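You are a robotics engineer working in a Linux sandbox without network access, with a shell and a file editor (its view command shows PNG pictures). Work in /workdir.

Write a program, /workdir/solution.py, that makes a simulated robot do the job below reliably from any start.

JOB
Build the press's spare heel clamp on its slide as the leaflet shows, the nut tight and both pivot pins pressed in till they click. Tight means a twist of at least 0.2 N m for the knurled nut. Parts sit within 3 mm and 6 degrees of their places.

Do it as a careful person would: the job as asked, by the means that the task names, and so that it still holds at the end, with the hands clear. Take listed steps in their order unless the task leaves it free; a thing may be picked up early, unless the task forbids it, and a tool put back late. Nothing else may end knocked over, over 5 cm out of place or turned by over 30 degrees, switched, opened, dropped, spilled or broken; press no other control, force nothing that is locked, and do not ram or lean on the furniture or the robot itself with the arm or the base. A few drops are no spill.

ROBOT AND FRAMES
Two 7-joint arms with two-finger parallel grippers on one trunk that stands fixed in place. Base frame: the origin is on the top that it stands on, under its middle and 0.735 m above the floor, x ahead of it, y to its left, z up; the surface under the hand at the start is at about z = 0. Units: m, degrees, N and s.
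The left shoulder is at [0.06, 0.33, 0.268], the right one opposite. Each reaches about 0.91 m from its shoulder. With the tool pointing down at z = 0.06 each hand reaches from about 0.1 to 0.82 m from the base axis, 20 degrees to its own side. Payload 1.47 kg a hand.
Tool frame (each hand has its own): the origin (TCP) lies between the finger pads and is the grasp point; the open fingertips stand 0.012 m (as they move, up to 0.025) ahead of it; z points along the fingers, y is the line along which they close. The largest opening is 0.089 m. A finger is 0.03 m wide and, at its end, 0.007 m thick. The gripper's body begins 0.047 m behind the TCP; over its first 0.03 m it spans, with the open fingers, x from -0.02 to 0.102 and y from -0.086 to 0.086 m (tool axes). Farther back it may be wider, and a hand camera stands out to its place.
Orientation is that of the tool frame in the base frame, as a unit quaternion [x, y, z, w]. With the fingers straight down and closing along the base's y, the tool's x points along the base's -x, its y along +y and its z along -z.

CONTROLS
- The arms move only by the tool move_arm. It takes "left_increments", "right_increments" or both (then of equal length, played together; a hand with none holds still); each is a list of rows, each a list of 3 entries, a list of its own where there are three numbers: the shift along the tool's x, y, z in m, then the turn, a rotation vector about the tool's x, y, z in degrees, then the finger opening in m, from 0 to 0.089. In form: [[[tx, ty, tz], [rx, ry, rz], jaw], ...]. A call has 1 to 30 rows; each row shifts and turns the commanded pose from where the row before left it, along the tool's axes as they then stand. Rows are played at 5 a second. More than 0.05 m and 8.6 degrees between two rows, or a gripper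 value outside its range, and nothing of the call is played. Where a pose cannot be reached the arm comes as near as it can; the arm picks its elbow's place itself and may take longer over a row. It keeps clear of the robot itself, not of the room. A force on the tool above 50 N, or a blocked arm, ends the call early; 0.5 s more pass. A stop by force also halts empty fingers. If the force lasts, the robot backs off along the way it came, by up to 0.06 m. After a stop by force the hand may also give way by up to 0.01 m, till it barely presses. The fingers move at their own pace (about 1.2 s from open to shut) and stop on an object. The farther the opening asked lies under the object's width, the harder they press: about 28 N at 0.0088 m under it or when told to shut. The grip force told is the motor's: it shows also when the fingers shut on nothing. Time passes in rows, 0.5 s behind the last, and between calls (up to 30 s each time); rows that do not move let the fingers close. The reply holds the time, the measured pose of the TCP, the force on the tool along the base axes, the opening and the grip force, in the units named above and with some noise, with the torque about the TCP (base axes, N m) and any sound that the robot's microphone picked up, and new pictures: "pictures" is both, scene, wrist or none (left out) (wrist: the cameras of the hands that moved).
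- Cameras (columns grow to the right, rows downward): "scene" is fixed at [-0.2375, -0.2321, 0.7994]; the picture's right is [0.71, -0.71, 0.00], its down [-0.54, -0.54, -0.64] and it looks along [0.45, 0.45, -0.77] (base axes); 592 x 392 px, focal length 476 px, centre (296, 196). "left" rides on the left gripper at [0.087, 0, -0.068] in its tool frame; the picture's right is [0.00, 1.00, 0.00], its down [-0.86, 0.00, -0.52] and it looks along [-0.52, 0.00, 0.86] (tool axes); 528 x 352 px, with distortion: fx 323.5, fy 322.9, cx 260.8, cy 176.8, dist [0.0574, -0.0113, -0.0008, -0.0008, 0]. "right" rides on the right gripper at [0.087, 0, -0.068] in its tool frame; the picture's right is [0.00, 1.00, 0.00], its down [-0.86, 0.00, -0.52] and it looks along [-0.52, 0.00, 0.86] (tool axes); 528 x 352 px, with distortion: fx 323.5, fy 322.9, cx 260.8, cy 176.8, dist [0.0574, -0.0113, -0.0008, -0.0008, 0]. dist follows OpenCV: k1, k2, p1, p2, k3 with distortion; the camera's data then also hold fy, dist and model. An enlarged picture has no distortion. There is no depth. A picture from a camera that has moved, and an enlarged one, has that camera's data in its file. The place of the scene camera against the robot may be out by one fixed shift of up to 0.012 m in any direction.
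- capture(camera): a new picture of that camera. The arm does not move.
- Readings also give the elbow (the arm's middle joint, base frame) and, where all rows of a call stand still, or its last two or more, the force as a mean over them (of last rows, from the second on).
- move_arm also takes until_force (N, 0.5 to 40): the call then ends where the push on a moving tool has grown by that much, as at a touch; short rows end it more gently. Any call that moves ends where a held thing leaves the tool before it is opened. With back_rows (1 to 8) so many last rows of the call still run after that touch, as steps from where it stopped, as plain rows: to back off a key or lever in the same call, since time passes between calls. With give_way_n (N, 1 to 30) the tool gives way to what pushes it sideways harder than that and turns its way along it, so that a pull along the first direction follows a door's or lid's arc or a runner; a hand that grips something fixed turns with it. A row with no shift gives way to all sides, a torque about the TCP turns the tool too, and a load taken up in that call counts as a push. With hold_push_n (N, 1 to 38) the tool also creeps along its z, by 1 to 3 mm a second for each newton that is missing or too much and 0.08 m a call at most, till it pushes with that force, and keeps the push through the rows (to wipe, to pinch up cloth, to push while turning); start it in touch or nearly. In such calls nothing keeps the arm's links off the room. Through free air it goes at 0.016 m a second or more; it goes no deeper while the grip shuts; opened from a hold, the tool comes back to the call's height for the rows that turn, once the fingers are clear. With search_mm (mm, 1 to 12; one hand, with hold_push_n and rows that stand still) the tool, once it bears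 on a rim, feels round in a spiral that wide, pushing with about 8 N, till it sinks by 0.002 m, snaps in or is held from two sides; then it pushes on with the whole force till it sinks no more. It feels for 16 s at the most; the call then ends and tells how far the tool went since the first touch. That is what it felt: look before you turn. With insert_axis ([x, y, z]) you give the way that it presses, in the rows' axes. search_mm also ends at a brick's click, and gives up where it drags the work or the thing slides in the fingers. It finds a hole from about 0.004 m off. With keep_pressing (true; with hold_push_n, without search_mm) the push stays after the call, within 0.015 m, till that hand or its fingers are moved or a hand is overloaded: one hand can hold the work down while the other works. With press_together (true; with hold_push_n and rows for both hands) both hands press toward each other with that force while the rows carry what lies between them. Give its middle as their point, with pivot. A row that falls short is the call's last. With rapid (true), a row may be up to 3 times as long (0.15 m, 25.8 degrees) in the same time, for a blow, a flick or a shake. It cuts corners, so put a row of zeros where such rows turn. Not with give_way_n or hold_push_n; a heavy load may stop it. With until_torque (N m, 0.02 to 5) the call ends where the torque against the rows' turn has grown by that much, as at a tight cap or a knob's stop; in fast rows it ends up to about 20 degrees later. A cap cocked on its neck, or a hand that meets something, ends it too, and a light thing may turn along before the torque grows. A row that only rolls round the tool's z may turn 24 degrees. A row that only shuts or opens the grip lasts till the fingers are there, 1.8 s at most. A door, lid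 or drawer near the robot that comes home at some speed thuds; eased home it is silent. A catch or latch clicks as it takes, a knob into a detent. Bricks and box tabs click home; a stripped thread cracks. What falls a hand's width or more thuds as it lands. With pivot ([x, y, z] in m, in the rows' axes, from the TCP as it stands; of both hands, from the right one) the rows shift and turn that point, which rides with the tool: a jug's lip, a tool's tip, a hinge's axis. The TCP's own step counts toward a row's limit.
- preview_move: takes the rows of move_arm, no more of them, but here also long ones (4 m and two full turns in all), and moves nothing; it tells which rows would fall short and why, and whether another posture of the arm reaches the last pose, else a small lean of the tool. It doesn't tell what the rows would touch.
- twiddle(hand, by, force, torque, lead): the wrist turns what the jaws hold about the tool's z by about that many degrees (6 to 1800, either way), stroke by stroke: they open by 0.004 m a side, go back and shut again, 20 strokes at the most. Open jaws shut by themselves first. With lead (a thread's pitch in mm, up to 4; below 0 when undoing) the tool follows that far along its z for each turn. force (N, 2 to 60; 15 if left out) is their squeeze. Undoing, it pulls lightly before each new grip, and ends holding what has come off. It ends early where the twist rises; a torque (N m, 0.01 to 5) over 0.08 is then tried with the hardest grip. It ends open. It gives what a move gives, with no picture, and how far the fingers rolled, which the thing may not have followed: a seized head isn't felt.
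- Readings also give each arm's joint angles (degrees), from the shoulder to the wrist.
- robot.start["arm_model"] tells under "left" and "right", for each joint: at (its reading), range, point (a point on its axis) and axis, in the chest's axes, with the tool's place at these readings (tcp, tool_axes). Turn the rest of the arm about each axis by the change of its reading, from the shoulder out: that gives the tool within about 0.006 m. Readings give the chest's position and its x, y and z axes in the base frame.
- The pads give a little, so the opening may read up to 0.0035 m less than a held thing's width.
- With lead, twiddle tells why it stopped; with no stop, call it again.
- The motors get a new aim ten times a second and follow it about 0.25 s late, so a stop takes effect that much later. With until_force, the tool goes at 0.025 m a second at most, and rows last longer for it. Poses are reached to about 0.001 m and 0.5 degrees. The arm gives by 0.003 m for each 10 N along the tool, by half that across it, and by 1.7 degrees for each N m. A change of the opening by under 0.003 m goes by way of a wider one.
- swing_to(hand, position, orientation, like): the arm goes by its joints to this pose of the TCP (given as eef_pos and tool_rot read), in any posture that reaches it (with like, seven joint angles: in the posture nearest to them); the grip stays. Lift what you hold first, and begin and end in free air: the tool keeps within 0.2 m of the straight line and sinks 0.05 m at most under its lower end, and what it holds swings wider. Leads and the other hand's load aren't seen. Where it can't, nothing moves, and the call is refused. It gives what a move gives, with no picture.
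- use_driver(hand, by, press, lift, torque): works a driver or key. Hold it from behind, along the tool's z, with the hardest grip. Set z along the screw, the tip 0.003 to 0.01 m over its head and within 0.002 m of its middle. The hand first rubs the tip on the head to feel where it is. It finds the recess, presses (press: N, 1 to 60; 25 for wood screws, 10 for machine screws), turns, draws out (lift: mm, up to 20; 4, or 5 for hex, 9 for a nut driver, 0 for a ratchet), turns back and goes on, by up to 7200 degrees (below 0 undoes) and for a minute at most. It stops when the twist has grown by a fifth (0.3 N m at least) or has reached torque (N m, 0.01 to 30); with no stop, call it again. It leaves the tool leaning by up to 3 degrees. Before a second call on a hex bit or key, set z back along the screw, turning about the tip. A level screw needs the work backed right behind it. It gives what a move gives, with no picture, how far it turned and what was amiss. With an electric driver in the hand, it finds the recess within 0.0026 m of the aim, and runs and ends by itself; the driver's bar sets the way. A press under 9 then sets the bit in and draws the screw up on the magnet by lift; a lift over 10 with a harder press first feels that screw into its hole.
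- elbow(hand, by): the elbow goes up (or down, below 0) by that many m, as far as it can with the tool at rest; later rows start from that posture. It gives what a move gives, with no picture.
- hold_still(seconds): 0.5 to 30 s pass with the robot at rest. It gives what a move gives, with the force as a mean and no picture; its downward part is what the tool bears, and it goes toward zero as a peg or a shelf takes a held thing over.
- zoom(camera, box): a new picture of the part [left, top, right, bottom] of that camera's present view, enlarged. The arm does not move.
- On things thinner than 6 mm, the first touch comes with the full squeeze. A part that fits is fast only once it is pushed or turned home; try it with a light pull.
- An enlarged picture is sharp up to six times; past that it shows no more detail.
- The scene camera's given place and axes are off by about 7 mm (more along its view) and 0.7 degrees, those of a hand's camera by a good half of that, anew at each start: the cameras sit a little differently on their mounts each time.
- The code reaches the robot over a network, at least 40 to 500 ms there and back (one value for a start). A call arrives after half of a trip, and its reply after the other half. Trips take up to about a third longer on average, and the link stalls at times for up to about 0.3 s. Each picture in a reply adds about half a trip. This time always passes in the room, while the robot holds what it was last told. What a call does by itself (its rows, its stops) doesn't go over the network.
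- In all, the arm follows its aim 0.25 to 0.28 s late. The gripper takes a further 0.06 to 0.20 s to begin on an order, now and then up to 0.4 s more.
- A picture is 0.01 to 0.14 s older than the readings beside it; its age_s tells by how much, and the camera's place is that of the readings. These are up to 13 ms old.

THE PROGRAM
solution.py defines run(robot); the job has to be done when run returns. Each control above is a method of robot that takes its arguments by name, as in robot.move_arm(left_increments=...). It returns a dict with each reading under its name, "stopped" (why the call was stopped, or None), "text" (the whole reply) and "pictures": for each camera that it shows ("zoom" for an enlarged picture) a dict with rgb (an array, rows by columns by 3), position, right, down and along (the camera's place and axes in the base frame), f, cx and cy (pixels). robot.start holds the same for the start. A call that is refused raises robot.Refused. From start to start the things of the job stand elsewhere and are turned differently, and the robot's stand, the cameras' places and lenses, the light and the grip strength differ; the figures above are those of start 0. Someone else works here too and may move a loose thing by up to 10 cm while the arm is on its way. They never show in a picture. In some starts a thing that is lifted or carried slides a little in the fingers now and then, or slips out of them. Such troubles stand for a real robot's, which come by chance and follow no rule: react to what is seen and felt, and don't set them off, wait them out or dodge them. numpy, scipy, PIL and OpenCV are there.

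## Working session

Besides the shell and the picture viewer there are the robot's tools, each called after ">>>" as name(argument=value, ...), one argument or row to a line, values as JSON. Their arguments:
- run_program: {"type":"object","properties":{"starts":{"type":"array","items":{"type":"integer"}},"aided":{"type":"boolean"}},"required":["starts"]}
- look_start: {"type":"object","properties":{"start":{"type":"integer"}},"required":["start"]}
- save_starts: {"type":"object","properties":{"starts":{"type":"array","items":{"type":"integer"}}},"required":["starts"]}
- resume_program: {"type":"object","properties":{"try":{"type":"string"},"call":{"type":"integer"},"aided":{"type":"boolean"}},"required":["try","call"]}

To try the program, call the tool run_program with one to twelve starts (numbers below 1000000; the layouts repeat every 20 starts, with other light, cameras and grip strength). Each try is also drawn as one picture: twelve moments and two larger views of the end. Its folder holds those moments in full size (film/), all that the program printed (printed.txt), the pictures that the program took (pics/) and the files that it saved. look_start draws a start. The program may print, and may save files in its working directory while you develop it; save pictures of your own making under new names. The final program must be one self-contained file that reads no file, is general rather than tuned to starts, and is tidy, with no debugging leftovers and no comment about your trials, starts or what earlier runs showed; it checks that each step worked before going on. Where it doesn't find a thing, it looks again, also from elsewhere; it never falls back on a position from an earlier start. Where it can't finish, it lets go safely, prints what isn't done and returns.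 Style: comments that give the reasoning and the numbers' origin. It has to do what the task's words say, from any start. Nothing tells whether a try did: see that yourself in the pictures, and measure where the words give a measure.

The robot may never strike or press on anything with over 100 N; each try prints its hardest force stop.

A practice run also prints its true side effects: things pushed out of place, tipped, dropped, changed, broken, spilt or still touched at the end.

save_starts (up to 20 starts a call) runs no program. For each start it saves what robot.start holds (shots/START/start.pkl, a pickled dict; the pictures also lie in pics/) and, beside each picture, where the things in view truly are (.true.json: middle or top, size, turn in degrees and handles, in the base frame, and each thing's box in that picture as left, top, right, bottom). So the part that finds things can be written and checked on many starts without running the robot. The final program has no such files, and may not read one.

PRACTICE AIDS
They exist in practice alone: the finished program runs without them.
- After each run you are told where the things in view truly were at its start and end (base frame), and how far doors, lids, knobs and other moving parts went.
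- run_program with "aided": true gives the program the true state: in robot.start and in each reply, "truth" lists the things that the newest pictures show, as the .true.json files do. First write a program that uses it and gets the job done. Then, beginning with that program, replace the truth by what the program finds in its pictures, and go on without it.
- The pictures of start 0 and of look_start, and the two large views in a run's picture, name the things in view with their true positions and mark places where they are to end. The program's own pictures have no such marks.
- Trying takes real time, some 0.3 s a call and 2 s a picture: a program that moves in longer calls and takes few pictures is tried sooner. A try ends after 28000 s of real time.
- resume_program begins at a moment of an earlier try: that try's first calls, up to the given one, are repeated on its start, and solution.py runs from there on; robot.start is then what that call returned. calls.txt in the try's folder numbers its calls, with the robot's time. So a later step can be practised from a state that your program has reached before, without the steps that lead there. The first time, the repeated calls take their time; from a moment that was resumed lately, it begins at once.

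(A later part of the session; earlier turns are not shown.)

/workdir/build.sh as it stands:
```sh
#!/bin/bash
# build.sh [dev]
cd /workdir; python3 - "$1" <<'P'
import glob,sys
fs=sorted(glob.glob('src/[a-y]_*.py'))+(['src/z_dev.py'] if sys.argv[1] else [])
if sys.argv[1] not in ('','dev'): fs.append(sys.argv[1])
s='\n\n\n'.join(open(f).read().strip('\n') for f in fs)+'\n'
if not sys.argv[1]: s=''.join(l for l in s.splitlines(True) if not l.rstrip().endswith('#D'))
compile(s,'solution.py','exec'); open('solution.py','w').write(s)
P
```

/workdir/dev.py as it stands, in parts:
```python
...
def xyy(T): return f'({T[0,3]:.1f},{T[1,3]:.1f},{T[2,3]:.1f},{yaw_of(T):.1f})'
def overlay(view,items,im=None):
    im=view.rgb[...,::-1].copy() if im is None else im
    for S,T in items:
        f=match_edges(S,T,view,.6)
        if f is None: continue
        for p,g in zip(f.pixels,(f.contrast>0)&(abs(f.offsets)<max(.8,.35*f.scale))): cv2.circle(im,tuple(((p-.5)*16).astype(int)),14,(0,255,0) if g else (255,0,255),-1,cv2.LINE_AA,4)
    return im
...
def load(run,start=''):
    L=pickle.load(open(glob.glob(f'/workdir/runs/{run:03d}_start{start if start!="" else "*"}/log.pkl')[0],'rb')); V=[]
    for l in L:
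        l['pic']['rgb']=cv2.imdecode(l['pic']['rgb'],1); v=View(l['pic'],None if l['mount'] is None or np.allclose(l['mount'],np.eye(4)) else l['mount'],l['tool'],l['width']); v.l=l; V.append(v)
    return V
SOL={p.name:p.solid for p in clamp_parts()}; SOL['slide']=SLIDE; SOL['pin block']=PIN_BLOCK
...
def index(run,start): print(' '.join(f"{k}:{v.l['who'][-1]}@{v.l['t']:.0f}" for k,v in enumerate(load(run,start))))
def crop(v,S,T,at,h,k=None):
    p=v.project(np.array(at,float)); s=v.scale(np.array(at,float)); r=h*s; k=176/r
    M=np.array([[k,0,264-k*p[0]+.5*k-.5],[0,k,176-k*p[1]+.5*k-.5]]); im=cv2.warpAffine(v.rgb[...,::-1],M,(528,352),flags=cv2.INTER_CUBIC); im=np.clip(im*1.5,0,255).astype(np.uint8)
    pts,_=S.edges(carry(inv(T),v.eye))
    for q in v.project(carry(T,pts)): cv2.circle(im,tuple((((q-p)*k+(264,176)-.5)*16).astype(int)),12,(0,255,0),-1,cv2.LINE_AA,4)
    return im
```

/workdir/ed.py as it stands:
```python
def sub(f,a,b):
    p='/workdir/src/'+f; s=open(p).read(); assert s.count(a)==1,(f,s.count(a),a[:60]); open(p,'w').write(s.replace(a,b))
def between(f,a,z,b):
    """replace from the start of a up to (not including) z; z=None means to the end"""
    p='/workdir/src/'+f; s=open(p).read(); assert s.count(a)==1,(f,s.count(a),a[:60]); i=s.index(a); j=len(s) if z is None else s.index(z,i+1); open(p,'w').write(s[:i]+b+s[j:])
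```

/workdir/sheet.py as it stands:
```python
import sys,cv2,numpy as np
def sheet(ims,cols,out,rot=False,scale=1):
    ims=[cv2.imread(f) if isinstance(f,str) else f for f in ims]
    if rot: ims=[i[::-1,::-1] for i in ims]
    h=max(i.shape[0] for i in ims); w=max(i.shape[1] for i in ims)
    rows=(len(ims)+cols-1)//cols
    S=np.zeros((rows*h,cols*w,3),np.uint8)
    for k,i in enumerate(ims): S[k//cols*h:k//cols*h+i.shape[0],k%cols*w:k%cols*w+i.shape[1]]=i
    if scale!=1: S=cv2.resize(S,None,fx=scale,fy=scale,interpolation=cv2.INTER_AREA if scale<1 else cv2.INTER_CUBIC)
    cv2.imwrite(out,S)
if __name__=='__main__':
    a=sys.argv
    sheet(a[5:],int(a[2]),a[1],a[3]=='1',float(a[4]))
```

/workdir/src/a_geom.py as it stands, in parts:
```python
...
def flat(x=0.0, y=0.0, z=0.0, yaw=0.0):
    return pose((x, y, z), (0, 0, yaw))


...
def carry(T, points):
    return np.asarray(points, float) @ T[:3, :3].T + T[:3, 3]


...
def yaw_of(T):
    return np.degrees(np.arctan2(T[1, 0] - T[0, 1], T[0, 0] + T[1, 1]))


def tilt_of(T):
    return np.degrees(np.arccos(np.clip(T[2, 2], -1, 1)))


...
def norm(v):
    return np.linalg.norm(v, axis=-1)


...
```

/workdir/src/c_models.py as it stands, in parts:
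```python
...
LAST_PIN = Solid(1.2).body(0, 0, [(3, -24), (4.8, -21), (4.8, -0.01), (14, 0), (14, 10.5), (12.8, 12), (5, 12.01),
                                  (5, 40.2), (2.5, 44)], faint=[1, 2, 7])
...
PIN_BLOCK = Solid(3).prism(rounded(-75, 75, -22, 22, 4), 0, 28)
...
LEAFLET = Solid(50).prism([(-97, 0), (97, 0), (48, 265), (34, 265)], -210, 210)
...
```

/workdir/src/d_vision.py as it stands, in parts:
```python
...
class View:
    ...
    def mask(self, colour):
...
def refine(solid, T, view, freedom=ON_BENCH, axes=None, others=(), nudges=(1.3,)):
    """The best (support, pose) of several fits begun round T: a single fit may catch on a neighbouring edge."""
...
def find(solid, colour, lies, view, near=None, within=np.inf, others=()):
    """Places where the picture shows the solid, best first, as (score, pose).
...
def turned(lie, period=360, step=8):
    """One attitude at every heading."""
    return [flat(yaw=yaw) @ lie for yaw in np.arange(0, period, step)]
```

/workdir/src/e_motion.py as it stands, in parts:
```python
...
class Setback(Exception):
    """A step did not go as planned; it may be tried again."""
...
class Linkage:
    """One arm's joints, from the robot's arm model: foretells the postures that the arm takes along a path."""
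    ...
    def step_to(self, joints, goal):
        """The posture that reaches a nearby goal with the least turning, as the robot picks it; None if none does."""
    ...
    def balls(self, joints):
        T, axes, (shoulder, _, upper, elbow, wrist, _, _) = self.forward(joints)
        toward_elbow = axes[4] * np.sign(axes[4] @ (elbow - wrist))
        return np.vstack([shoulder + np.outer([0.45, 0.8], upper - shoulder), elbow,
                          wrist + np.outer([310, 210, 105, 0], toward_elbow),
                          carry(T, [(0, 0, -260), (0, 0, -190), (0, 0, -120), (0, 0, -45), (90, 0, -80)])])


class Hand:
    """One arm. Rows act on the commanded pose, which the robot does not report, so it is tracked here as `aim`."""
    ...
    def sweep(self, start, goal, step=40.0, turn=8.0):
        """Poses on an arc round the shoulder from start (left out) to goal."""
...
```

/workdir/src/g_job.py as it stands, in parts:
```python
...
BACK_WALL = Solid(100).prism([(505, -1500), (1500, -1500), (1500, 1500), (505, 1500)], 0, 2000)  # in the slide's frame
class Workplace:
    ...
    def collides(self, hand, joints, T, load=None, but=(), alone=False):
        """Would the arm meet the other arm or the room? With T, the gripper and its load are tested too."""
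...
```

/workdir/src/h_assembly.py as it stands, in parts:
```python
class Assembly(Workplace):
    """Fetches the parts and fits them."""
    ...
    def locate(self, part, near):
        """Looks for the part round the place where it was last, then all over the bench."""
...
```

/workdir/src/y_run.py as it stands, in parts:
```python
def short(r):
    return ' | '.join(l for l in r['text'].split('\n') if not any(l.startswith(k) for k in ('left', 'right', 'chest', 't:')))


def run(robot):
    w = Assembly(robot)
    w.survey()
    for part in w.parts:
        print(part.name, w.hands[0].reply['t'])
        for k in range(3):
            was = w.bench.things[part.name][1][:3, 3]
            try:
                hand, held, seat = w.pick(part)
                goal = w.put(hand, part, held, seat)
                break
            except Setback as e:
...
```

```bash
cd /workdir; for s in 4 7 13; do echo == $s; grep -v "^  sight\|^    \|over\|^  File" runs/016_start$s/dbg.txt | cut -c1-110 | tail -12; done; echo == 0; grep SETB runs/016_start0/dbg.txt; sed -n '/^red arm /,$p' runs/016_start0/dbg.txt | cut -c1-190
```

```text
== 4
  placed 0.86 [ 0.39 -0.37  1.77] [-0.02 -0.19 -0.39]
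heel band 13.2
  plan right 2.03 True [ 78. 520.  45.  81.   0.   0.] [ 38. 307.  63.  97.   0.   0.]
  grip 14.0 miss [ 0.01  0.82 -0.48] [-0.7 -0.8  0.7] 27.8
SETBACK the right hand has no free way ['(386.9,290.9,330.4,180.0)', '(165.0,177.4,57.5,0.0)']
Traceback (most recent call last):
<run_path>.Setback: the right hand has no free way

During handling of the above exception, another exception occurred:

Traceback (most recent call last):
<run_path>.Setback: the heel band was not found
== 7
leaflet 0.74 (215.7,584.7,8.7,137.6)
height ring 24.6
Traceback (most recent call last):
KeyError: 'height ring'
== 13
  plan left 3.22 True [-66. 333.  45. -44.   0.   0.] [-77. 662.  63. -13.   0.   0.]
  cal left (169.8,-314.3,0.0,-0.0) [ 2.19  0.72 -4.17] [-0.09 -0.09 -0.14]
  plan left 2.72 True [-66. 333.  45. -44.   0.   0.] [-77. 662.  63. -13.   0.   0.]
  grip 13.9 miss [ 0.88 -0.76 -0.48] [-2.4  1.   2. ] 27.9
SETBACK the left hand did not get to its goal  ['(217.7,-320.9,107.1,69.4)', '(162.6,-643.5,331.6,126.9)']
Traceback (most recent call last):
<run_path>.Setback: the left hand did not get to its goal 

During handling of the above exception, another exception occurred:

Traceback (most recent call last):
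<run_path>.Setback: the heel band was not found
== 0
SETBACK the left hand has no free way ['(115.3,-149.7,90.1,53.1)', '(307.8,-549.8,332.4,180.0)']
red arm 166.8
  plan left 1.43 True [-23. 259.  27.  11.   0.   0.] [-40. 277.  45.  36.   0.   0.]
  sight red arm 0.93 (262.7,238.7,0.0,-8.1)
  grip 24.1 miss [-0.98 -0.25  0.16] [ 1.3 -1.2  0. ] 27.7
  held 0.95 [-0.68 -0.91  0.78] [ 0.25 -0.21 -0.1 ]
  over [ 0.95  0.96 14.1 ] [ 0.14  0.14 -0.06]
  down [-0.35  0.76 -0.9 ] [ 0.7 -0.1 -3.3] [ 0.01 -0.03 -0.05] stopped in row 12 (left hand): the force on the tool changed by as much as was asked; the commanded pose now lies on the row's
  placed 0.97 [-0.85  0.02 -2.29] [0.44 0.87 0.17]
green arm 190.0
  plan left 1.54 True [  0. 232.  27.   6.   0.   0.] [-56. 377.  45.  59.   0.   0.]
  sight green arm 0.87 (254.3,330.5,0.0,2.3)
  grip 23.5 miss [ 0.57  0.24 -0.84] [0.2 0.5 0.2] 28.1
  held 0.93 [-0.04  0.08  0.73] [-0.15 -0.21  0.22]
  over [ 0.88 -0.09 14.65] [-0.15 -0.1  -0.04]
  down [ 0.28 -0.39 -0.95] [ 0.1  0.4 -2.9] [0.01 0.04 0.01] stopped in row 12 (left hand): the force on the tool changed by as much as was asked; the commanded pose now lies on the row's li
  placed 0.95 [-1.47 -0.66 -3.05] [-0.51  1.2  -0.01]
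red arm's pivot pin 217.8
  plan left 1.2 True [-83. 488.  54.  -7.   0.   0.] [-44. 253.  56. -45.   0.   0.]
  sight red arm's pivot pin 0.97 (116.1,-149.3,28.0,0.0)
  grip 17.3 miss [-0.48 -0.6  -1.58] [ 0.  -0.5  0.2] 28.1
SETBACK the left hand has no free way ['(115.3,-149.7,90.1,53.1)', '(307.8,-549.8,332.4,180.0)']
  sight red arm's pivot pin 0.32 (115.8,-144.5,28.0,0.0)
  sight red arm's pivot pin 0.44 (116.6,-154.3,28.0,0.0)
  sight red arm's pivot pin 0.32 (112.4,-146.7,28.0,0.0)
Traceback (most recent call last):
  File "solution.py", line 1250, in run
    goal = w.put(hand, part, held, seat)
  File "solution.py", line 1187, in put
    self.travel(hand, self.hover(part, seat @ inv(held), part.depth + 10), self.load(part, held))
    ~~~~~~~~~~~^^^^^^^^^^^^^^^^^^^^^^^^^^^^^^^^^^^^^^^^^^^^^^^^^^^^^^^^^^^^^^^^^^^^^^^^^^^^^^^^^^
  File "solution.py", line 922, in travel
    raise Setback(f"the {hand.side} hand has no free way")
<run_path>.Setback: the left hand has no free way

During handling of the above exception, another exception occurred:

Traceback (most recent call last):
  File "solution.py", line 1290, in run
    try: _run(robot)
         ~~~~^^^^^^^
  File "solution.py", line 1254, in run
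    w.locate(part, was)
    ~~~~~~~~^^^^^^^^^^^
  File "solution.py", line 1092, in locate
    raise Setback(f"the {part.name} was not found")
<run_path>.Setback: the red arm's pivot pin was not found
```

```bash
cd /workdir && ls runs/016_start13/film; grep -n "" runs/016_start13/calls.txt | sed -n '78,100p' | cut -d: -f2 | tr '\n' ';'; grep -v "^    \|^  File" runs/016_start13/dbg.txt | cut -c1-110 | sed -n '12,34p'; python3 -c "
from dev import *
index(16,13); index(16,7)
V=load(16,7)
sheet([v.rgb[...,::-1] for v in V[:3]]+sorted(glob.glob('runs/016_start13/film/*.png'))[3:9],3,'pics/a.png',scale=.9)"
```

```text
00_0s.png
01_23s.png
02_44s.png
03_64s.png
04_86s.png
05_105s.png
06_121s.png
07_143s.png
08_175s.png
09_205s.png
10_247s.png
11_285s.png
78 143.3 s move_arm;79 145.6 s move_arm;80 147.2 s move_arm;81 149.6 s move_arm;82 149.9 s preview_move;83 154.9 s move_arm;84 155.1 s zoom;85 156.7 s move_arm;86 159.8 s move_arm;87 165.9 s move_arm;88 167.5 s move_arm;89 169.7 s move_arm;90 170.0 s zoom;91 170.9 s preview_move;92 174.9 s move_arm;93 175.8 s preview_move;94 182.7 s move_arm;95 184.4 s move_arm;96 184.7 s zoom;97 185.1 s preview_move;98 187.3 s move_arm;99 187.6 s zoom;100 188.0 s preview_move;  plan right 4.22 False [-41. 203.  29.   2.  -1.  20.] [  8. 116.  39.   6.  -2.  20.]
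  cal right (169.1,-314.4,0.0,0.1) [ 0.18  2.51 -7.25] [ 0.23 -0.23 -0.45]
  plan right 4.0 True [-41. 203.  29. -12.   4.  20.] [  8. 118.  47.  -8.   3.  20.]
  sight height ring 0.96 (209.6,-458.0,0.0,13.3)
  grip 0.3 miss [0.63 0.7  0.77] [-0.6 -0.4 -0.2] 22.7
SETBACK the fingers did not shut on the height ring ['(347.1,490.2,328.6,-126.9)', '(214.6,-465.2,79.1,126.0)'
  sight height ring 0.9 (141.3,-485.3,0.0,11.9)
  plan right 3.97 False [-62. 183.  29.  -1.   0.  20.] [  9. 118.  47.   6.  -2.  20.]
  sight height ring 0.96 (140.7,-484.9,0.0,14.3)
  grip 36.1 miss [ 1.14 -0.37 -0.27] [-0.2 -0.6  0.3] 27.7
  held 1.0 [-0.1  -0.5   0.74] [ 0.09  0.15 -0.04]
  over [-0.54 -0.32 10.46] [-0.13  0.04 -0.03]
  down [-0.04  0.38  1.06] [ 0.9 -0.1 -1.2] [ 0.   -0.02  0.  ] stopped in row 9 (right hand): the force on th
  placed 1.0 [ 0.17 -0.48 -0.98] [ 0.07 -0.1  -0.15]
last pin 16.4
  plan right 2.54 True [-86. 181.  70.  -4.   1.  20.] [  8. 115.  72.  -8.   3.  20.]
  sight last pin 0.43 (70.9,-500.0,28.0,0.0)
SETBACK the last pin is not where it was ['(347.1,490.2,328.6,-126.9)', '(72.1,-511.9,139.9,91.8)']
  sight last pin 0.84 (71.1,-508.3,28.0,0.0)
  plan right 2.54 True [-87. 183.  70.  -3.   1.  20.] [  8. 115.  72.  -8.   3.  20.]
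SETBACK the last pin is not where it was ['(347.1,490.2,328.6,-126.9)', '(71.5,-514.0,138.5,91.4)']
  sight last pin 0.85 (70.8,-508.2,28.0,0.0)
  plan right 2.54 True [-87. 183.  70.  -3.   1.  20.] [  8. 115.  72.  -8.   3.  20.]
0:look_at@10 1:look_at@20 2:look_at@29 3:look_at@44 4:look_at@49 5:look_at@56 6:look_at@64 7:look_at@68 8:pick@80 9:look_at@92 10:pick@101 11:put@113 12:release@121 13:pick@127 14:pick@127 15:look_at@130 16:pick@134 17:pick@134 18:look_at@137 19:pick@141 20:put@155 21:release@170 22:look_at@184 23:look_at@187 24:look_at@191 25:look_at@195 26:look_at@198 27:pick@205 28:look_at@229 29:look_at@235 30:look_at@239 31:look_at@246 32:look_at@252 33:look_at@258 34:look_at@262 35:look_at@268 36:look_at@274 37:look_at@280 38:look_at@284
0:look_at@9 1:look_at@17 2:look_at@29
```

View /workdir/pics/a.png

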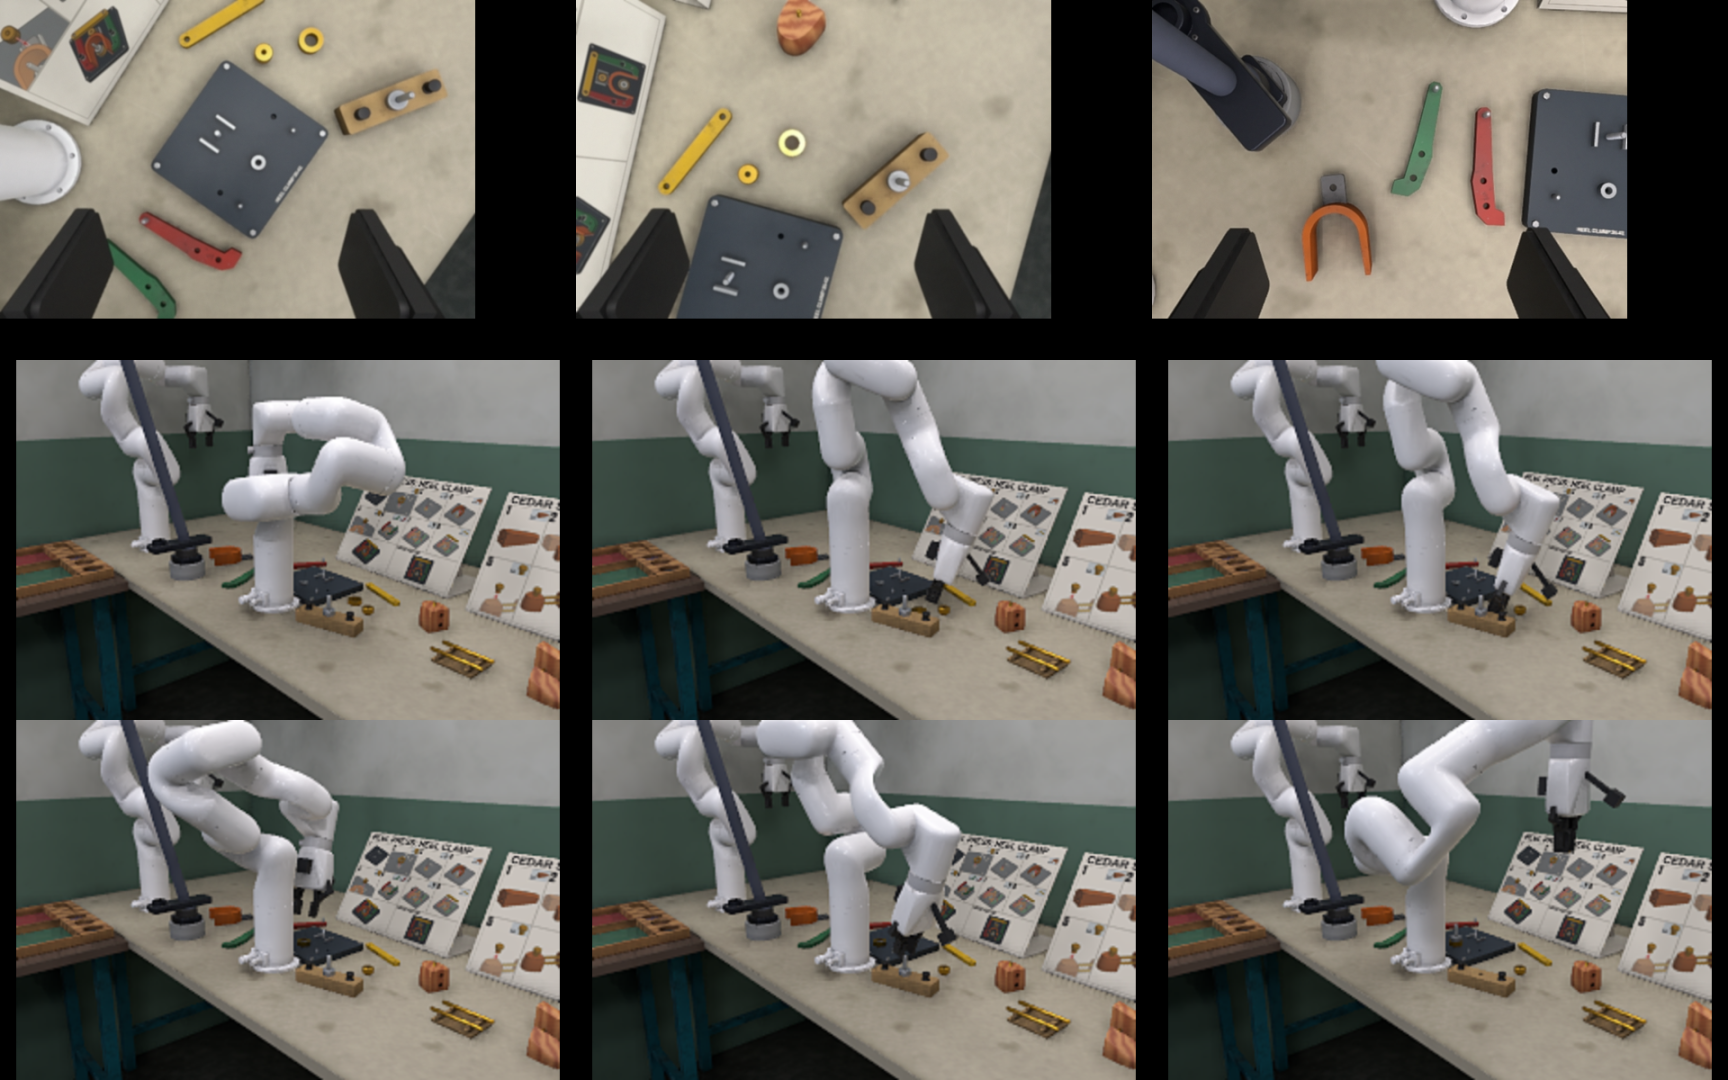

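```bash
cd /workdir && cat > t.py <<'E'
from dev import *
V=load(16,13); ims=[]
for k in (13,16,19):
    v=V[k]; r=find(PIN_BLOCK,'wood',turned(flat(),180),v,np.array([72,-509,0]),190); print([(round(s,2),xyy(T)) for s,T in r])
    B=flat(71,-508.3,0,-74)
    s,T=refine(LAST_PIN,B@flat(z=28),v,others=[(PIN_BLOCK,B)]); print(s,xyy(T))
    if k==13: ims+=[overlay(v,[(PIN_BLOCK,r[0][1])] if r else []),np.dstack([v.mask('wood')*255,v.mask('steel')*255,v.mask('black')*255]).astype(np.uint8),crop(v,LAST_PIN,T,carry(T,(0,0,15)),30)]
sheet(ims,3,'pics/a.png')
E
python3 t.py
```

```text
[(np.float64(0.69), '(66.9,-493.4,-0.3,105.6)')]
0.7900763358778626 (71.2,-507.7,27.6,-76.8)
[(np.float64(0.68), '(66.8,-492.1,-0.3,105.6)'), (np.float64(0.14), '(60.3,-456.4,-0.0,95.3)')]
0.7908745247148289 (71.4,-507.7,27.7,-74.6)
[(np.float64(0.65), '(66.7,-491.8,-0.3,105.5)')]
0.7709923664122137 (71.3,-507.7,27.7,-74.1)
```

View /workdir/pics/a.png

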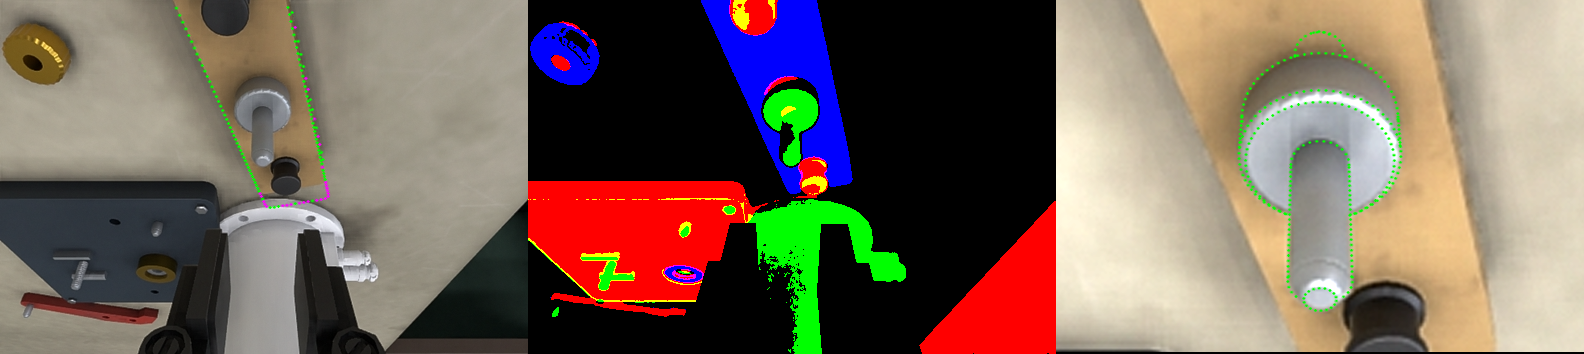

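```bash
cd /workdir && cat > src/z_dev.py <<'E'
import pickle as _pk, traceback as _tb
np.set_printoptions(suppress=True,linewidth=200,precision=1)
def xyy(T): return f'({T[0,3]:.1f},{T[1,3]:.1f},{T[2,3]:.1f},{yaw_of(T):.1f}'+(f',tilt{tilt_of(T):.0f})' if tilt_of(T)>2 else ')')
def short(r):
    return ' | '.join(l.split('; the commanded')[0] for l in r['text'].split('\n') if not any(l.startswith(k) for k in ('left', 'right', 'chest', 't:')))
_LOG=[]; _STATES=[]; _NOW=[0]
_look=Hand.look
def _look2(self,at=None):
    v=_look(self,at); v.k=len(_LOG)
    _LOG.append(dict(side=self.side,who=[f.name for f in _tb.extract_stack()[-4:-1]],pic=dict(rgb=cv2.imencode('.png',v.rgb)[1],f=v.f,cx=v.centre[0],cy=v.centre[1],position=v.stated[:3,3]/1000,right=v.stated[:3,0],down=v.stated[:3,1],along=v.stated[:3,2]),mount=self.mount_error,tool=self.T,width=self.width,t=_NOW[0],items=[]))
    return v
Hand.look=_look2
def _mark(view,name,T):
    if hasattr(view,'k') and T is not None: _LOG[view.k]['items'].append((name,T))
def _dump(w,**kw):
    _STATES.append(dict(t=_NOW[0],slide=w.slide,things={n:T for n,(s,T) in w.bench.things.items()},hands=[{k:getattr(h,k) for k in ('T','aim','joints','jaw','width','parked','mount_error')} for h in w.hands],**kw)); print('  STATE',len(_STATES)-1)
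class _Spy:
    def __init__(s,r): s._r=r; s._f=open('trace.txt','w'); s._n=0
    def __getattr__(s,k):
        a=getattr(s._r,k)
        if k in('start','Refused'): return a
        def call(**kw):
            s._n+=1; who='<'.join(f.name for f in _tb.extract_stack()[-2:-5:-1])
            try: r=a(**kw)
            except s._r.Refused as e:
                s._f.write(f'{s._n} {k} {who} REFUSED {e}\n'); raise
            _NOW[0]=r.get('t',_NOW[0])
            side='left' if 'left_increments' in kw or 'left' in (kw.get('hand'),kw.get('camera')) else 'right'
            o={x:y for x,y in kw.items() if 'incr' not in x and x not in('hand','camera','box','insert_axis')}
            if side+'_eef_pos' in r and k!='zoom':
                s._f.write(f"{s._n} t{r['t']} {side[0]} {who} {o or ''} p{1000*np.array(r[side+'_eef_pos'])} F{r[side+'_wrist_force']} M{r[side+'_moment']} w{1000*r[side+'_width']:.1f} q{np.array(r[side+'_joint angles']).round().astype(int)} {short(r)}\n")
                if 'sound' in r['text'] or 'click' in r['text'] or 'thud' in r['text'] or 'crack' in r['text']: print('  SOUND',short(r)[:150],[x for x in r if 'sound' in x or 'hear' in x])
            else: s._f.write(f"{s._n} {k} {side[0]} {who} {r['text'][:300] if k!='zoom' and 'every row is in reach' not in r['text'] else len(_LOG)}\n")
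            s._f.flush(); return r
        return call
_run=run
def run(robot):
    import sys,io
    out=sys.stdout; sys.stdout=open('dbg.txt','w')
    try: _run(_Spy(robot))
    except Exception:
        _tb.print_exc(file=sys.stdout); out.write('CRASH '+_tb.format_exc()[-100:])
    finally:
        sys.stdout.close(); sys.stdout=out; _pk.dump(_LOG,open('log.pkl','wb')); _pk.dump(_STATES,open('states.pkl','wb'))
E
cat >> dev.py <<'E'
def _mark(*a): pass
def _dump(*a,**k): pass
_NOW=[0]
def state(run,start,k=0):
    s=pickle.load(open(f'/workdir/runs/{run:03d}_start{start}/states.pkl','rb'))[k]
    w=Assembly(SimpleNamespace(start=pickle.load(open(f'/workdir/shots/{start%20}/start.pkl','rb'))))
    w.slide=s['slide']; S=dict(SOL,leaflet=LEAFLET,wall=BACK_WALL,**{p.name:p.solid for p in w.parts})
    for n,T in s['things'].items():
        if n in S: w.bench.things[n]=(S[n],T)
    for h,d in zip(w.hands,s['hands']): h.__dict__.update(d)
    return w,s
E
python3 - <<'E'
from ed import *
sub('g_job.py','''            raise Setback(f"the {hand.side} hand has no free way")''','''            _dump(self, side=hand.side, goal=goal, load=load, but=but)  #D
            raise Setback(f"the {hand.side} hand has no free way")''')
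between('y_run.py',"def short","def run","")
sub('y_run.py',"                w.locate(part, was)","                if 'way' in str(e) or 'goal' in str(e): return\n                w.locate(part, was)")
sub('y_run.py',"    for part in w.parts:","    for part in w.parts[2:3] if abs(w.slide[1,3]-85)>20 else w.parts[4:]:")
E
./build.sh dev
```

```text
(no output)
```

>>> run_program(
  starts=[0,4,13],
)

```text
start 0: the program ran to its end; ended at 122 s after 71 calls; force stops 0; side effects: wc pivot r is still touched; picture: runs/017_start0/film.png
truly, at the start (base frame, m): height ring middle [0.233, -0.069, 0.006], turned 167.0 degrees; last pin middle [0.102, -0.1, 0.038], turned -165.0 degrees; heel band middle [0.219, 0.454, 0.018], turned -105.0 degrees; clamp arm middle [0.28, 0.231, 0.014], turned -98.0 degrees; clamp arm middle [0.273, 0.337, 0.014], turned -88.0 degrees; tie bar middle [0.315, -0.106, 0.005], turned -86.0 degrees; knurled nut middle [0.265, -0.142, 0.009], turned -143.0 degrees; pivot pin middle [0.089, -0.049, 0.024], turned -165.0 degrees; pivot pin middle [0.116, -0.15, 0.024], turned -165.0 degrees; heel clamp leaflet middle [0.537, 0.016, 0.133], turned -105.0 degrees
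truly, at the end (base frame, m): height ring middle [0.233, -0.069, 0.006], turned 167.0 degrees; last pin middle [0.102, -0.1, 0.038], turned -165.0 degrees; heel band middle [0.219, 0.454, 0.018], turned -105.0 degrees; clamp arm middle [0.259, 0.147, 0.032], turned -91.0 degrees; clamp arm middle [0.259, 0.022, 0.032], turned -90.0 degrees; tie bar middle [0.315, -0.106, 0.005], turned -86.0 degrees; pivot pin middle [0.089, -0.049, 0.024], turned -165.0 degrees; pivot pin middle [0.116, -0.15, 0.059], turned -165.0 degrees; pin block middle [0.102, -0.1, 0.014], turned -75.0 degrees; cedar heel block middle [0.292, -0.256, 0.025], turned 4.0 degrees; brass tube middle [0.174, -0.39, 0.018], turned 180.0 degrees; tube rest middle [0.195, -0.39, 0.009], turned -90.0 degrees; brass tube middle [0.214, -0.39, 0.018], turned 180.0 degrees; cedar toe block middle [0.298, -0.549, 0.026], turned -168.0 degrees; shoe tree leaflet middle [0.519, -0.47, 0.133], turned -90.0 degrees; cedar side wing middle [0.194, -0.572, 0.024], turned -43.0 degrees

start 4: the program ran to its end; ended at 95 s after 47 calls; force stops 0; side effects: none; picture: runs/017_start4/film.png
truly, at the start (base frame, m): height ring middle [0.374, -0.276, 0.006], turned -153.0 degrees; last pin middle [0.279, -0.356, 0.038], turned -135.0 degrees; heel band middle [0.157, 0.157, 0.018], turned -21.0 degrees; clamp arm middle [0.242, 0.018, 0.014], turned -53.0 degrees; clamp arm middle [0.104, -0.104, 0.014], turned -42.0 degrees; tie bar middle [0.501, -0.137, 0.005], turned -22.0 degrees; knurled nut middle [0.456, -0.343, 0.009], turned -121.0 degrees; pivot pin middle [0.243, -0.32, 0.024], turned -135.0 degrees; pivot pin middle [0.316, -0.393, 0.024], turned -135.0 degrees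; heel clamp leaflet middle [0.582, 0.012, 0.133], turned -49.0 degrees; pin block middle [0.28, -0.356, 0.014], turned -45.0 degrees; cedar heel block middle [0.564, -0.364, 0.025], turned 49.0 degrees; brass tube middle [0.576, -0.541, 0.018], turned -135.0 degrees; brass tube middle [0.604, -0.513, 0.018], turned -135.0 degrees; tube rest middle [0.59, -0.527, 0.009], turned -45.0 degrees
truly, at the end (base frame, m): height ring middle [0.374, -0.276, 0.006], turned -153.0 degrees; last pin middle [0.279, -0.356, 0.038], turned -135.0 degrees; heel band middle [0.288, -0.158, 0.036], turned -45.0 degrees; clamp arm middle [0.242, 0.018, 0.014], turned -53.0 degrees; clamp arm middle [0.104, -0.104, 0.014], turned -42.0 degrees; tie bar middle [0.501, -0.137, 0.005], turned -22.0 degrees; knurled nut middle [0.456, -0.343, 0.009], turned -121.0 degrees; pivot pin middle [0.243, -0.32, 0.024], turned -135.0 degrees; pivot pin middle [0.316, -0.393, 0.024], turned -135.0 degrees; pin block middle [0.28, -0.356, 0.014], turned -45.0 degrees; heel clamp leaflet middle [0.582, 0.012, 0.133], turned -49.0 degrees; cedar heel block middle [0.564, -0.364, 0.025], turned 49.0 degrees

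start 13: the program ran to its end; ended at 93 s after 65 calls; force stops 0; side effects: wc band is still touched; picture: runs/017_start13/film.png
truly, at the start (base frame, m): height ring middle [0.21, -0.459, 0.006], turned 176.0 degrees; last pin middle [0.072, -0.509, 0.038], turned -164.0 degrees; heel band middle [0.179, 0.036, 0.018], turned -109.0 degrees; clamp arm middle [0.292, -0.165, 0.014], turned -115.0 degrees; clamp arm middle [0.099, -0.138, 0.014], turned -66.0 degrees; tie bar middle [0.3, -0.469, 0.005], turned -109.0 degrees; knurled nut middle [0.186, -0.523, 0.009], turned -156.0 degrees; pivot pin middle [0.058, -0.459, 0.024], turned -164.0 degrees; pivot pin middle [0.086, -0.559, 0.024], turned -164.0 degrees; brass tube middle [0.124, -0.79, 0.018], turned 180.0 degrees; brass tube middle [0.164, -0.79, 0.018], turned 180.0 degrees; tube rest middle [0.145, -0.79, 0.009], turned -90.0 degrees; heel clamp leaflet middle [0.511, -0.387, 0.133], turned -94.0 degrees; cedar heel block middle [0.242, -0.656, 0.025], turned 4.0 degrees; pin block middle [0.072, -0.509, 0.014], turned -74.0 degrees; cedar side wing middle [0.144, -0.971, 0.024], turned -43.0 degrees
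truly, at the end (base frame, m): height ring middle [0.21, -0.459, 0.006], turned 176.0 degrees; last pin middle [0.072, -0.509, 0.038], turned -164.0 degrees; heel band middle [0.186, 0.135, 0.029], turned -122.0 degrees; clamp arm middle [0.292, -0.165, 0.014], turned -115.0 degrees; clamp arm middle [0.099, -0.138, 0.014], turned -66.0 degrees; tie bar middle [0.3, -0.469, 0.005], turned -109.0 degrees; knurled nut middle [0.186, -0.523, 0.009], turned -156.0 degrees; pivot pin middle [0.058, -0.459, 0.024], turned -164.0 degrees; pivot pin middle [0.086, -0.559, 0.024], turned -164.0 degrees; cedar heel block middle [0.242, -0.656, 0.025], turned 4.0 degrees; brass tube middle [0.164, -0.79, 0.018], turned 180.0 degrees; brass tube middle [0.124, -0.79, 0.018], turned 180.0 degrees; pin block middle [0.072, -0.509, 0.014], turned -74.0 degrees; tube rest middle [0.145, -0.79, 0.009], turned -90.0 degrees; cedar toe block middle [0.248, -0.949, 0.026], turned -168.0 degrees; cedar side wing middle [0.144, -0.971, 0.024], turned -43.0 degrees
```

```bash
cd /workdir; for s in 4 13; do echo == $s; tail -3 runs/017_start$s/dbg.txt | cut -c1-110; tail -4 runs/017_start$s/trace.txt; done; echo == 0;  sed -n '/^red arm.s/,$p' runs/017_start0/dbg.txt | cut -c1-190; tail -3 runs/017_start0/trace.txt
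```

```text
== 4
  down [ 0.4  0.6 26.4] [-0.5  0.1 -0.9] [ 0. -0.  0.] stopped in row 4 (right hand): the force on the tool ch
  search [-0.1 -0.9  0.3] [-3.2 -0.6 10.3] [-0.   0.1 -0.1] the right tool went since the first touch: [-0.000
  placed 0.96 [-0.6 -0.6  1.6] [-0.1 -0.2 -0.2]
44 t91.2 r play<put<run {'hold_push_n': 10, 'search_mm': 3} p[ 303.1 -142.4   61.8] F[-3.2, -0.6, 10.3] M[-0.02, 0.1, -0.13] w14.1 q[ 37 -11   1 161   0  31 -98] the right tool went since the first touch: [-0.0004, -0.0013, -0.0007]
45 t93.0 r play<grip<release  p[ 303.  -142.5   61.7] F[0.4, 0.3, 0.4] M[0.0, 0.04, -0.01] w18.5 q[ 37 -12   1 161   0  31 -98] 
46 t95.2 r play<line<rise  p[ 303.  -143.8  127.1] F[0.2, -0.8, 0.8] M[0.0, 0.0, 0.02] w18.5 q[ 37 -23   1 158   0  46 -98] 
47 zoom r look<_look2<release 10
== 13
  grip 14.0 miss [-1.2 -0.5 -0.8] [-0.5 -1.   0.4] 28.0
  STATE 0
SETBACK the left hand has no free way ['(204.5,125.2,56.9,0.0,tilt180)', '(164.6,-644.5,330.5,90.0,tilt180)']
62 t87.6 l play<line<pick  p[203.8 125.1  75.2] F[0.1, -0.8, -0.1] M[0.01, 0.0, -0.03] w27.2 q[ 66 -28 -13 171 -11  37 -59] 
63 t90.0 l play<line<pick {'until_force': 6} p[204.2 124.9  45.6] F[0.1, 0.1, 1.1] M[0.01, 0.04, 0.01] w27.2 q[ 66 -20 -14 172 -11  28 -59] 
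64 t91.6 l play<grip<pick  p[204.3 124.8  45.7] F[-0.5, -1.0, 0.4] M[0.01, -0.06, 0.0] w14.0 q[ 66 -20 -14 172 -11  28 -59] 
65 t93.0 l play<line<rise  p[204.5 125.2  56.9] F[0.0, 0.5, -1.6] M[-0.03, -0.03, -0.01] w14.0 q[ 66 -24 -14 172 -11  31 -59] 
== 0
red arm's pivot pin 106.5
  plan left 1.01 True [-83. 488.  54.  -7.   0.   0.] [-45. 253.  56.  -0.   0.   0.]
  sight red arm's pivot pin 0.98 (116.1,-149.8,28.0,0.0)
  grip 17.6 miss [-0.9 -0.1  0.4] [1.  0.5 2.5] 28.0
  STATE 0
SETBACK the left hand has no free way ['(116.5,-148.1,88.3,-53.1,tilt180)', '(307.8,-550.0,333.3,53.1,tilt180)']
69 t121.2 l play<line<rise  p[ 116.5 -148.1   88.3] F[-0.2, -0.3, 0.1] M[0.02, -0.01, -0.02] w17.6 q[ 39  20  46 124 -20  44   8] 
70 preview_move l reaches<try_travel<<genexpr> left hand would fall short: row 1 (row 1: the arm would meet the other arm; short by 0.016 m and 0.0 degrees; another posture of the arm reaches the last pose)
71 preview_move l reaches<try_travel<<genexpr> left hand would fall short: row 1 (row 1: the arm would meet the other arm; short by 0.016 m and 0.0 degrees; another posture of the arm reaches the last pose)
```

```bash
cd /workdir && cat > t.py <<'E'
from dev import *
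w,s=state(17,13); h=w.hands[0]; o=w.hands[1]
print(h.linkage.limits.T, o.joints)
print(o.linkage.balls(o.joints)[:4].round())
for H in (115,135,190,250):
    j=h.joints; a=flat(z=H-h.aim[2,3])@h.aim; b=flat(z=H-s['goal'][2,3])@s['goal']
    out=''
    for T in h.sweep(h.aim,a,25,14)+h.sweep(a,b,25,14)+h.sweep(b,s['goal'],25,14):
        j=h.linkage.step_to(j,T)
        if j is None: out+='X'; break
        B=h.linkage.balls(j); R=Linkage.RADII
        gap=(norm(B[:,None]-o.linkage.balls(o.joints))-R[:,None]-R)
        out+='a' if gap.min()<15 else 'r' if w.collides(h,j,None) else 'g' if w.collides(h,j,T,s['load']) else '.'
    print(H,out,gap.min().round(),np.unravel_index(gap.argmin(),gap.shape))
E
python3 t.py; grep -h "fall short" runs/017*/trace.txt | cut -c1-220 | head
```

```text
[[-175. -116. -175.   -3. -175.  -95. -175.]
 [ 175.  118.  175.  181.  175.  178.  175.]] [-74.1 -28.6   1.9 126.9   1.   81.8  99.3]
[[  43. -269.  384.]
 [  29. -222.  474.]
 [  36. -239.  550.]
 [  50. -280.  622.]]
115 ......................a. 16.0 (np.int64(6), np.int64(0))
135 .......................aa. 17.0 (np.int64(6), np.int64(0))
190 ...........................aa. 18.0 (np.int64(6), np.int64(0))
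250 ................................aa. 18.0 (np.int64(6), np.int64(0))
70 preview_move l reaches<try_travel<<genexpr> left hand would fall short: row 1 (row 1: the arm would meet the other arm; short by 0.016 m and 0.0 degrees; another posture of the arm reaches the last pose)
71 preview_move l reaches<try_travel<<genexpr> left hand would fall short: row 1 (row 1: the arm would meet the other arm; short by 0.016 m and 0.0 degrees; another posture of the arm reaches the last pose)
21 preview_move l reaches<try_travel<look_at left hand would fall short: row 1, 2 (row 1: the arm would meet the other arm; short by 0.019 m and 2.0 degrees; no clear posture reaches the last pose from here; it does with
25 preview_move l reaches<try_travel<look_at left hand would fall short: row 1, 2, 3 (row 1: the arm would meet the other arm; short by 0.027 m and 22.0 degrees; no clear posture reaches the last pose from here; it does 
26 preview_move l reaches<try_travel<look_at left hand would fall short: row 1, 2 (row 1: the arm would meet the other arm; short by 0.05 m and 31.0 degrees; no clear posture reaches the last pose from here; it does with
27 preview_move l reaches<try_travel<look_at left hand would fall short: row 1, 2, 3 (row 1: the arm would meet the other arm; short by 0.022 m and 14.0 degrees; no clear posture reaches the last pose from here; it does 
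28 preview_move l reaches<try_travel<look_at left hand would fall short: row 1, 2 (row 1: the arm would meet the other arm; short by 0.048 m and 23.0 degrees; no clear posture reaches the last pose from here; it does wit
29 preview_move l reaches<try_travel<look_at left hand would fall short: row 1, 2 (row 1: the arm would meet the other arm; short by 0.034 m and 17.0 degrees; no clear posture reaches the last pose from here; it does wit
30 preview_move l reaches<try_travel<look_at left hand would fall short: row 1, 2 (row 1: the arm would meet the other arm; short by 0.046 m and 15.0 degrees; no clear posture reaches the last pose from here)
31 preview_move l reaches<try_travel<look_at left hand would fall short: row 1, 2 (row 1: the arm would meet the other arm; short by 0.025 m and 8.0 degrees; no clear posture reaches the last pose from here; it does with
```

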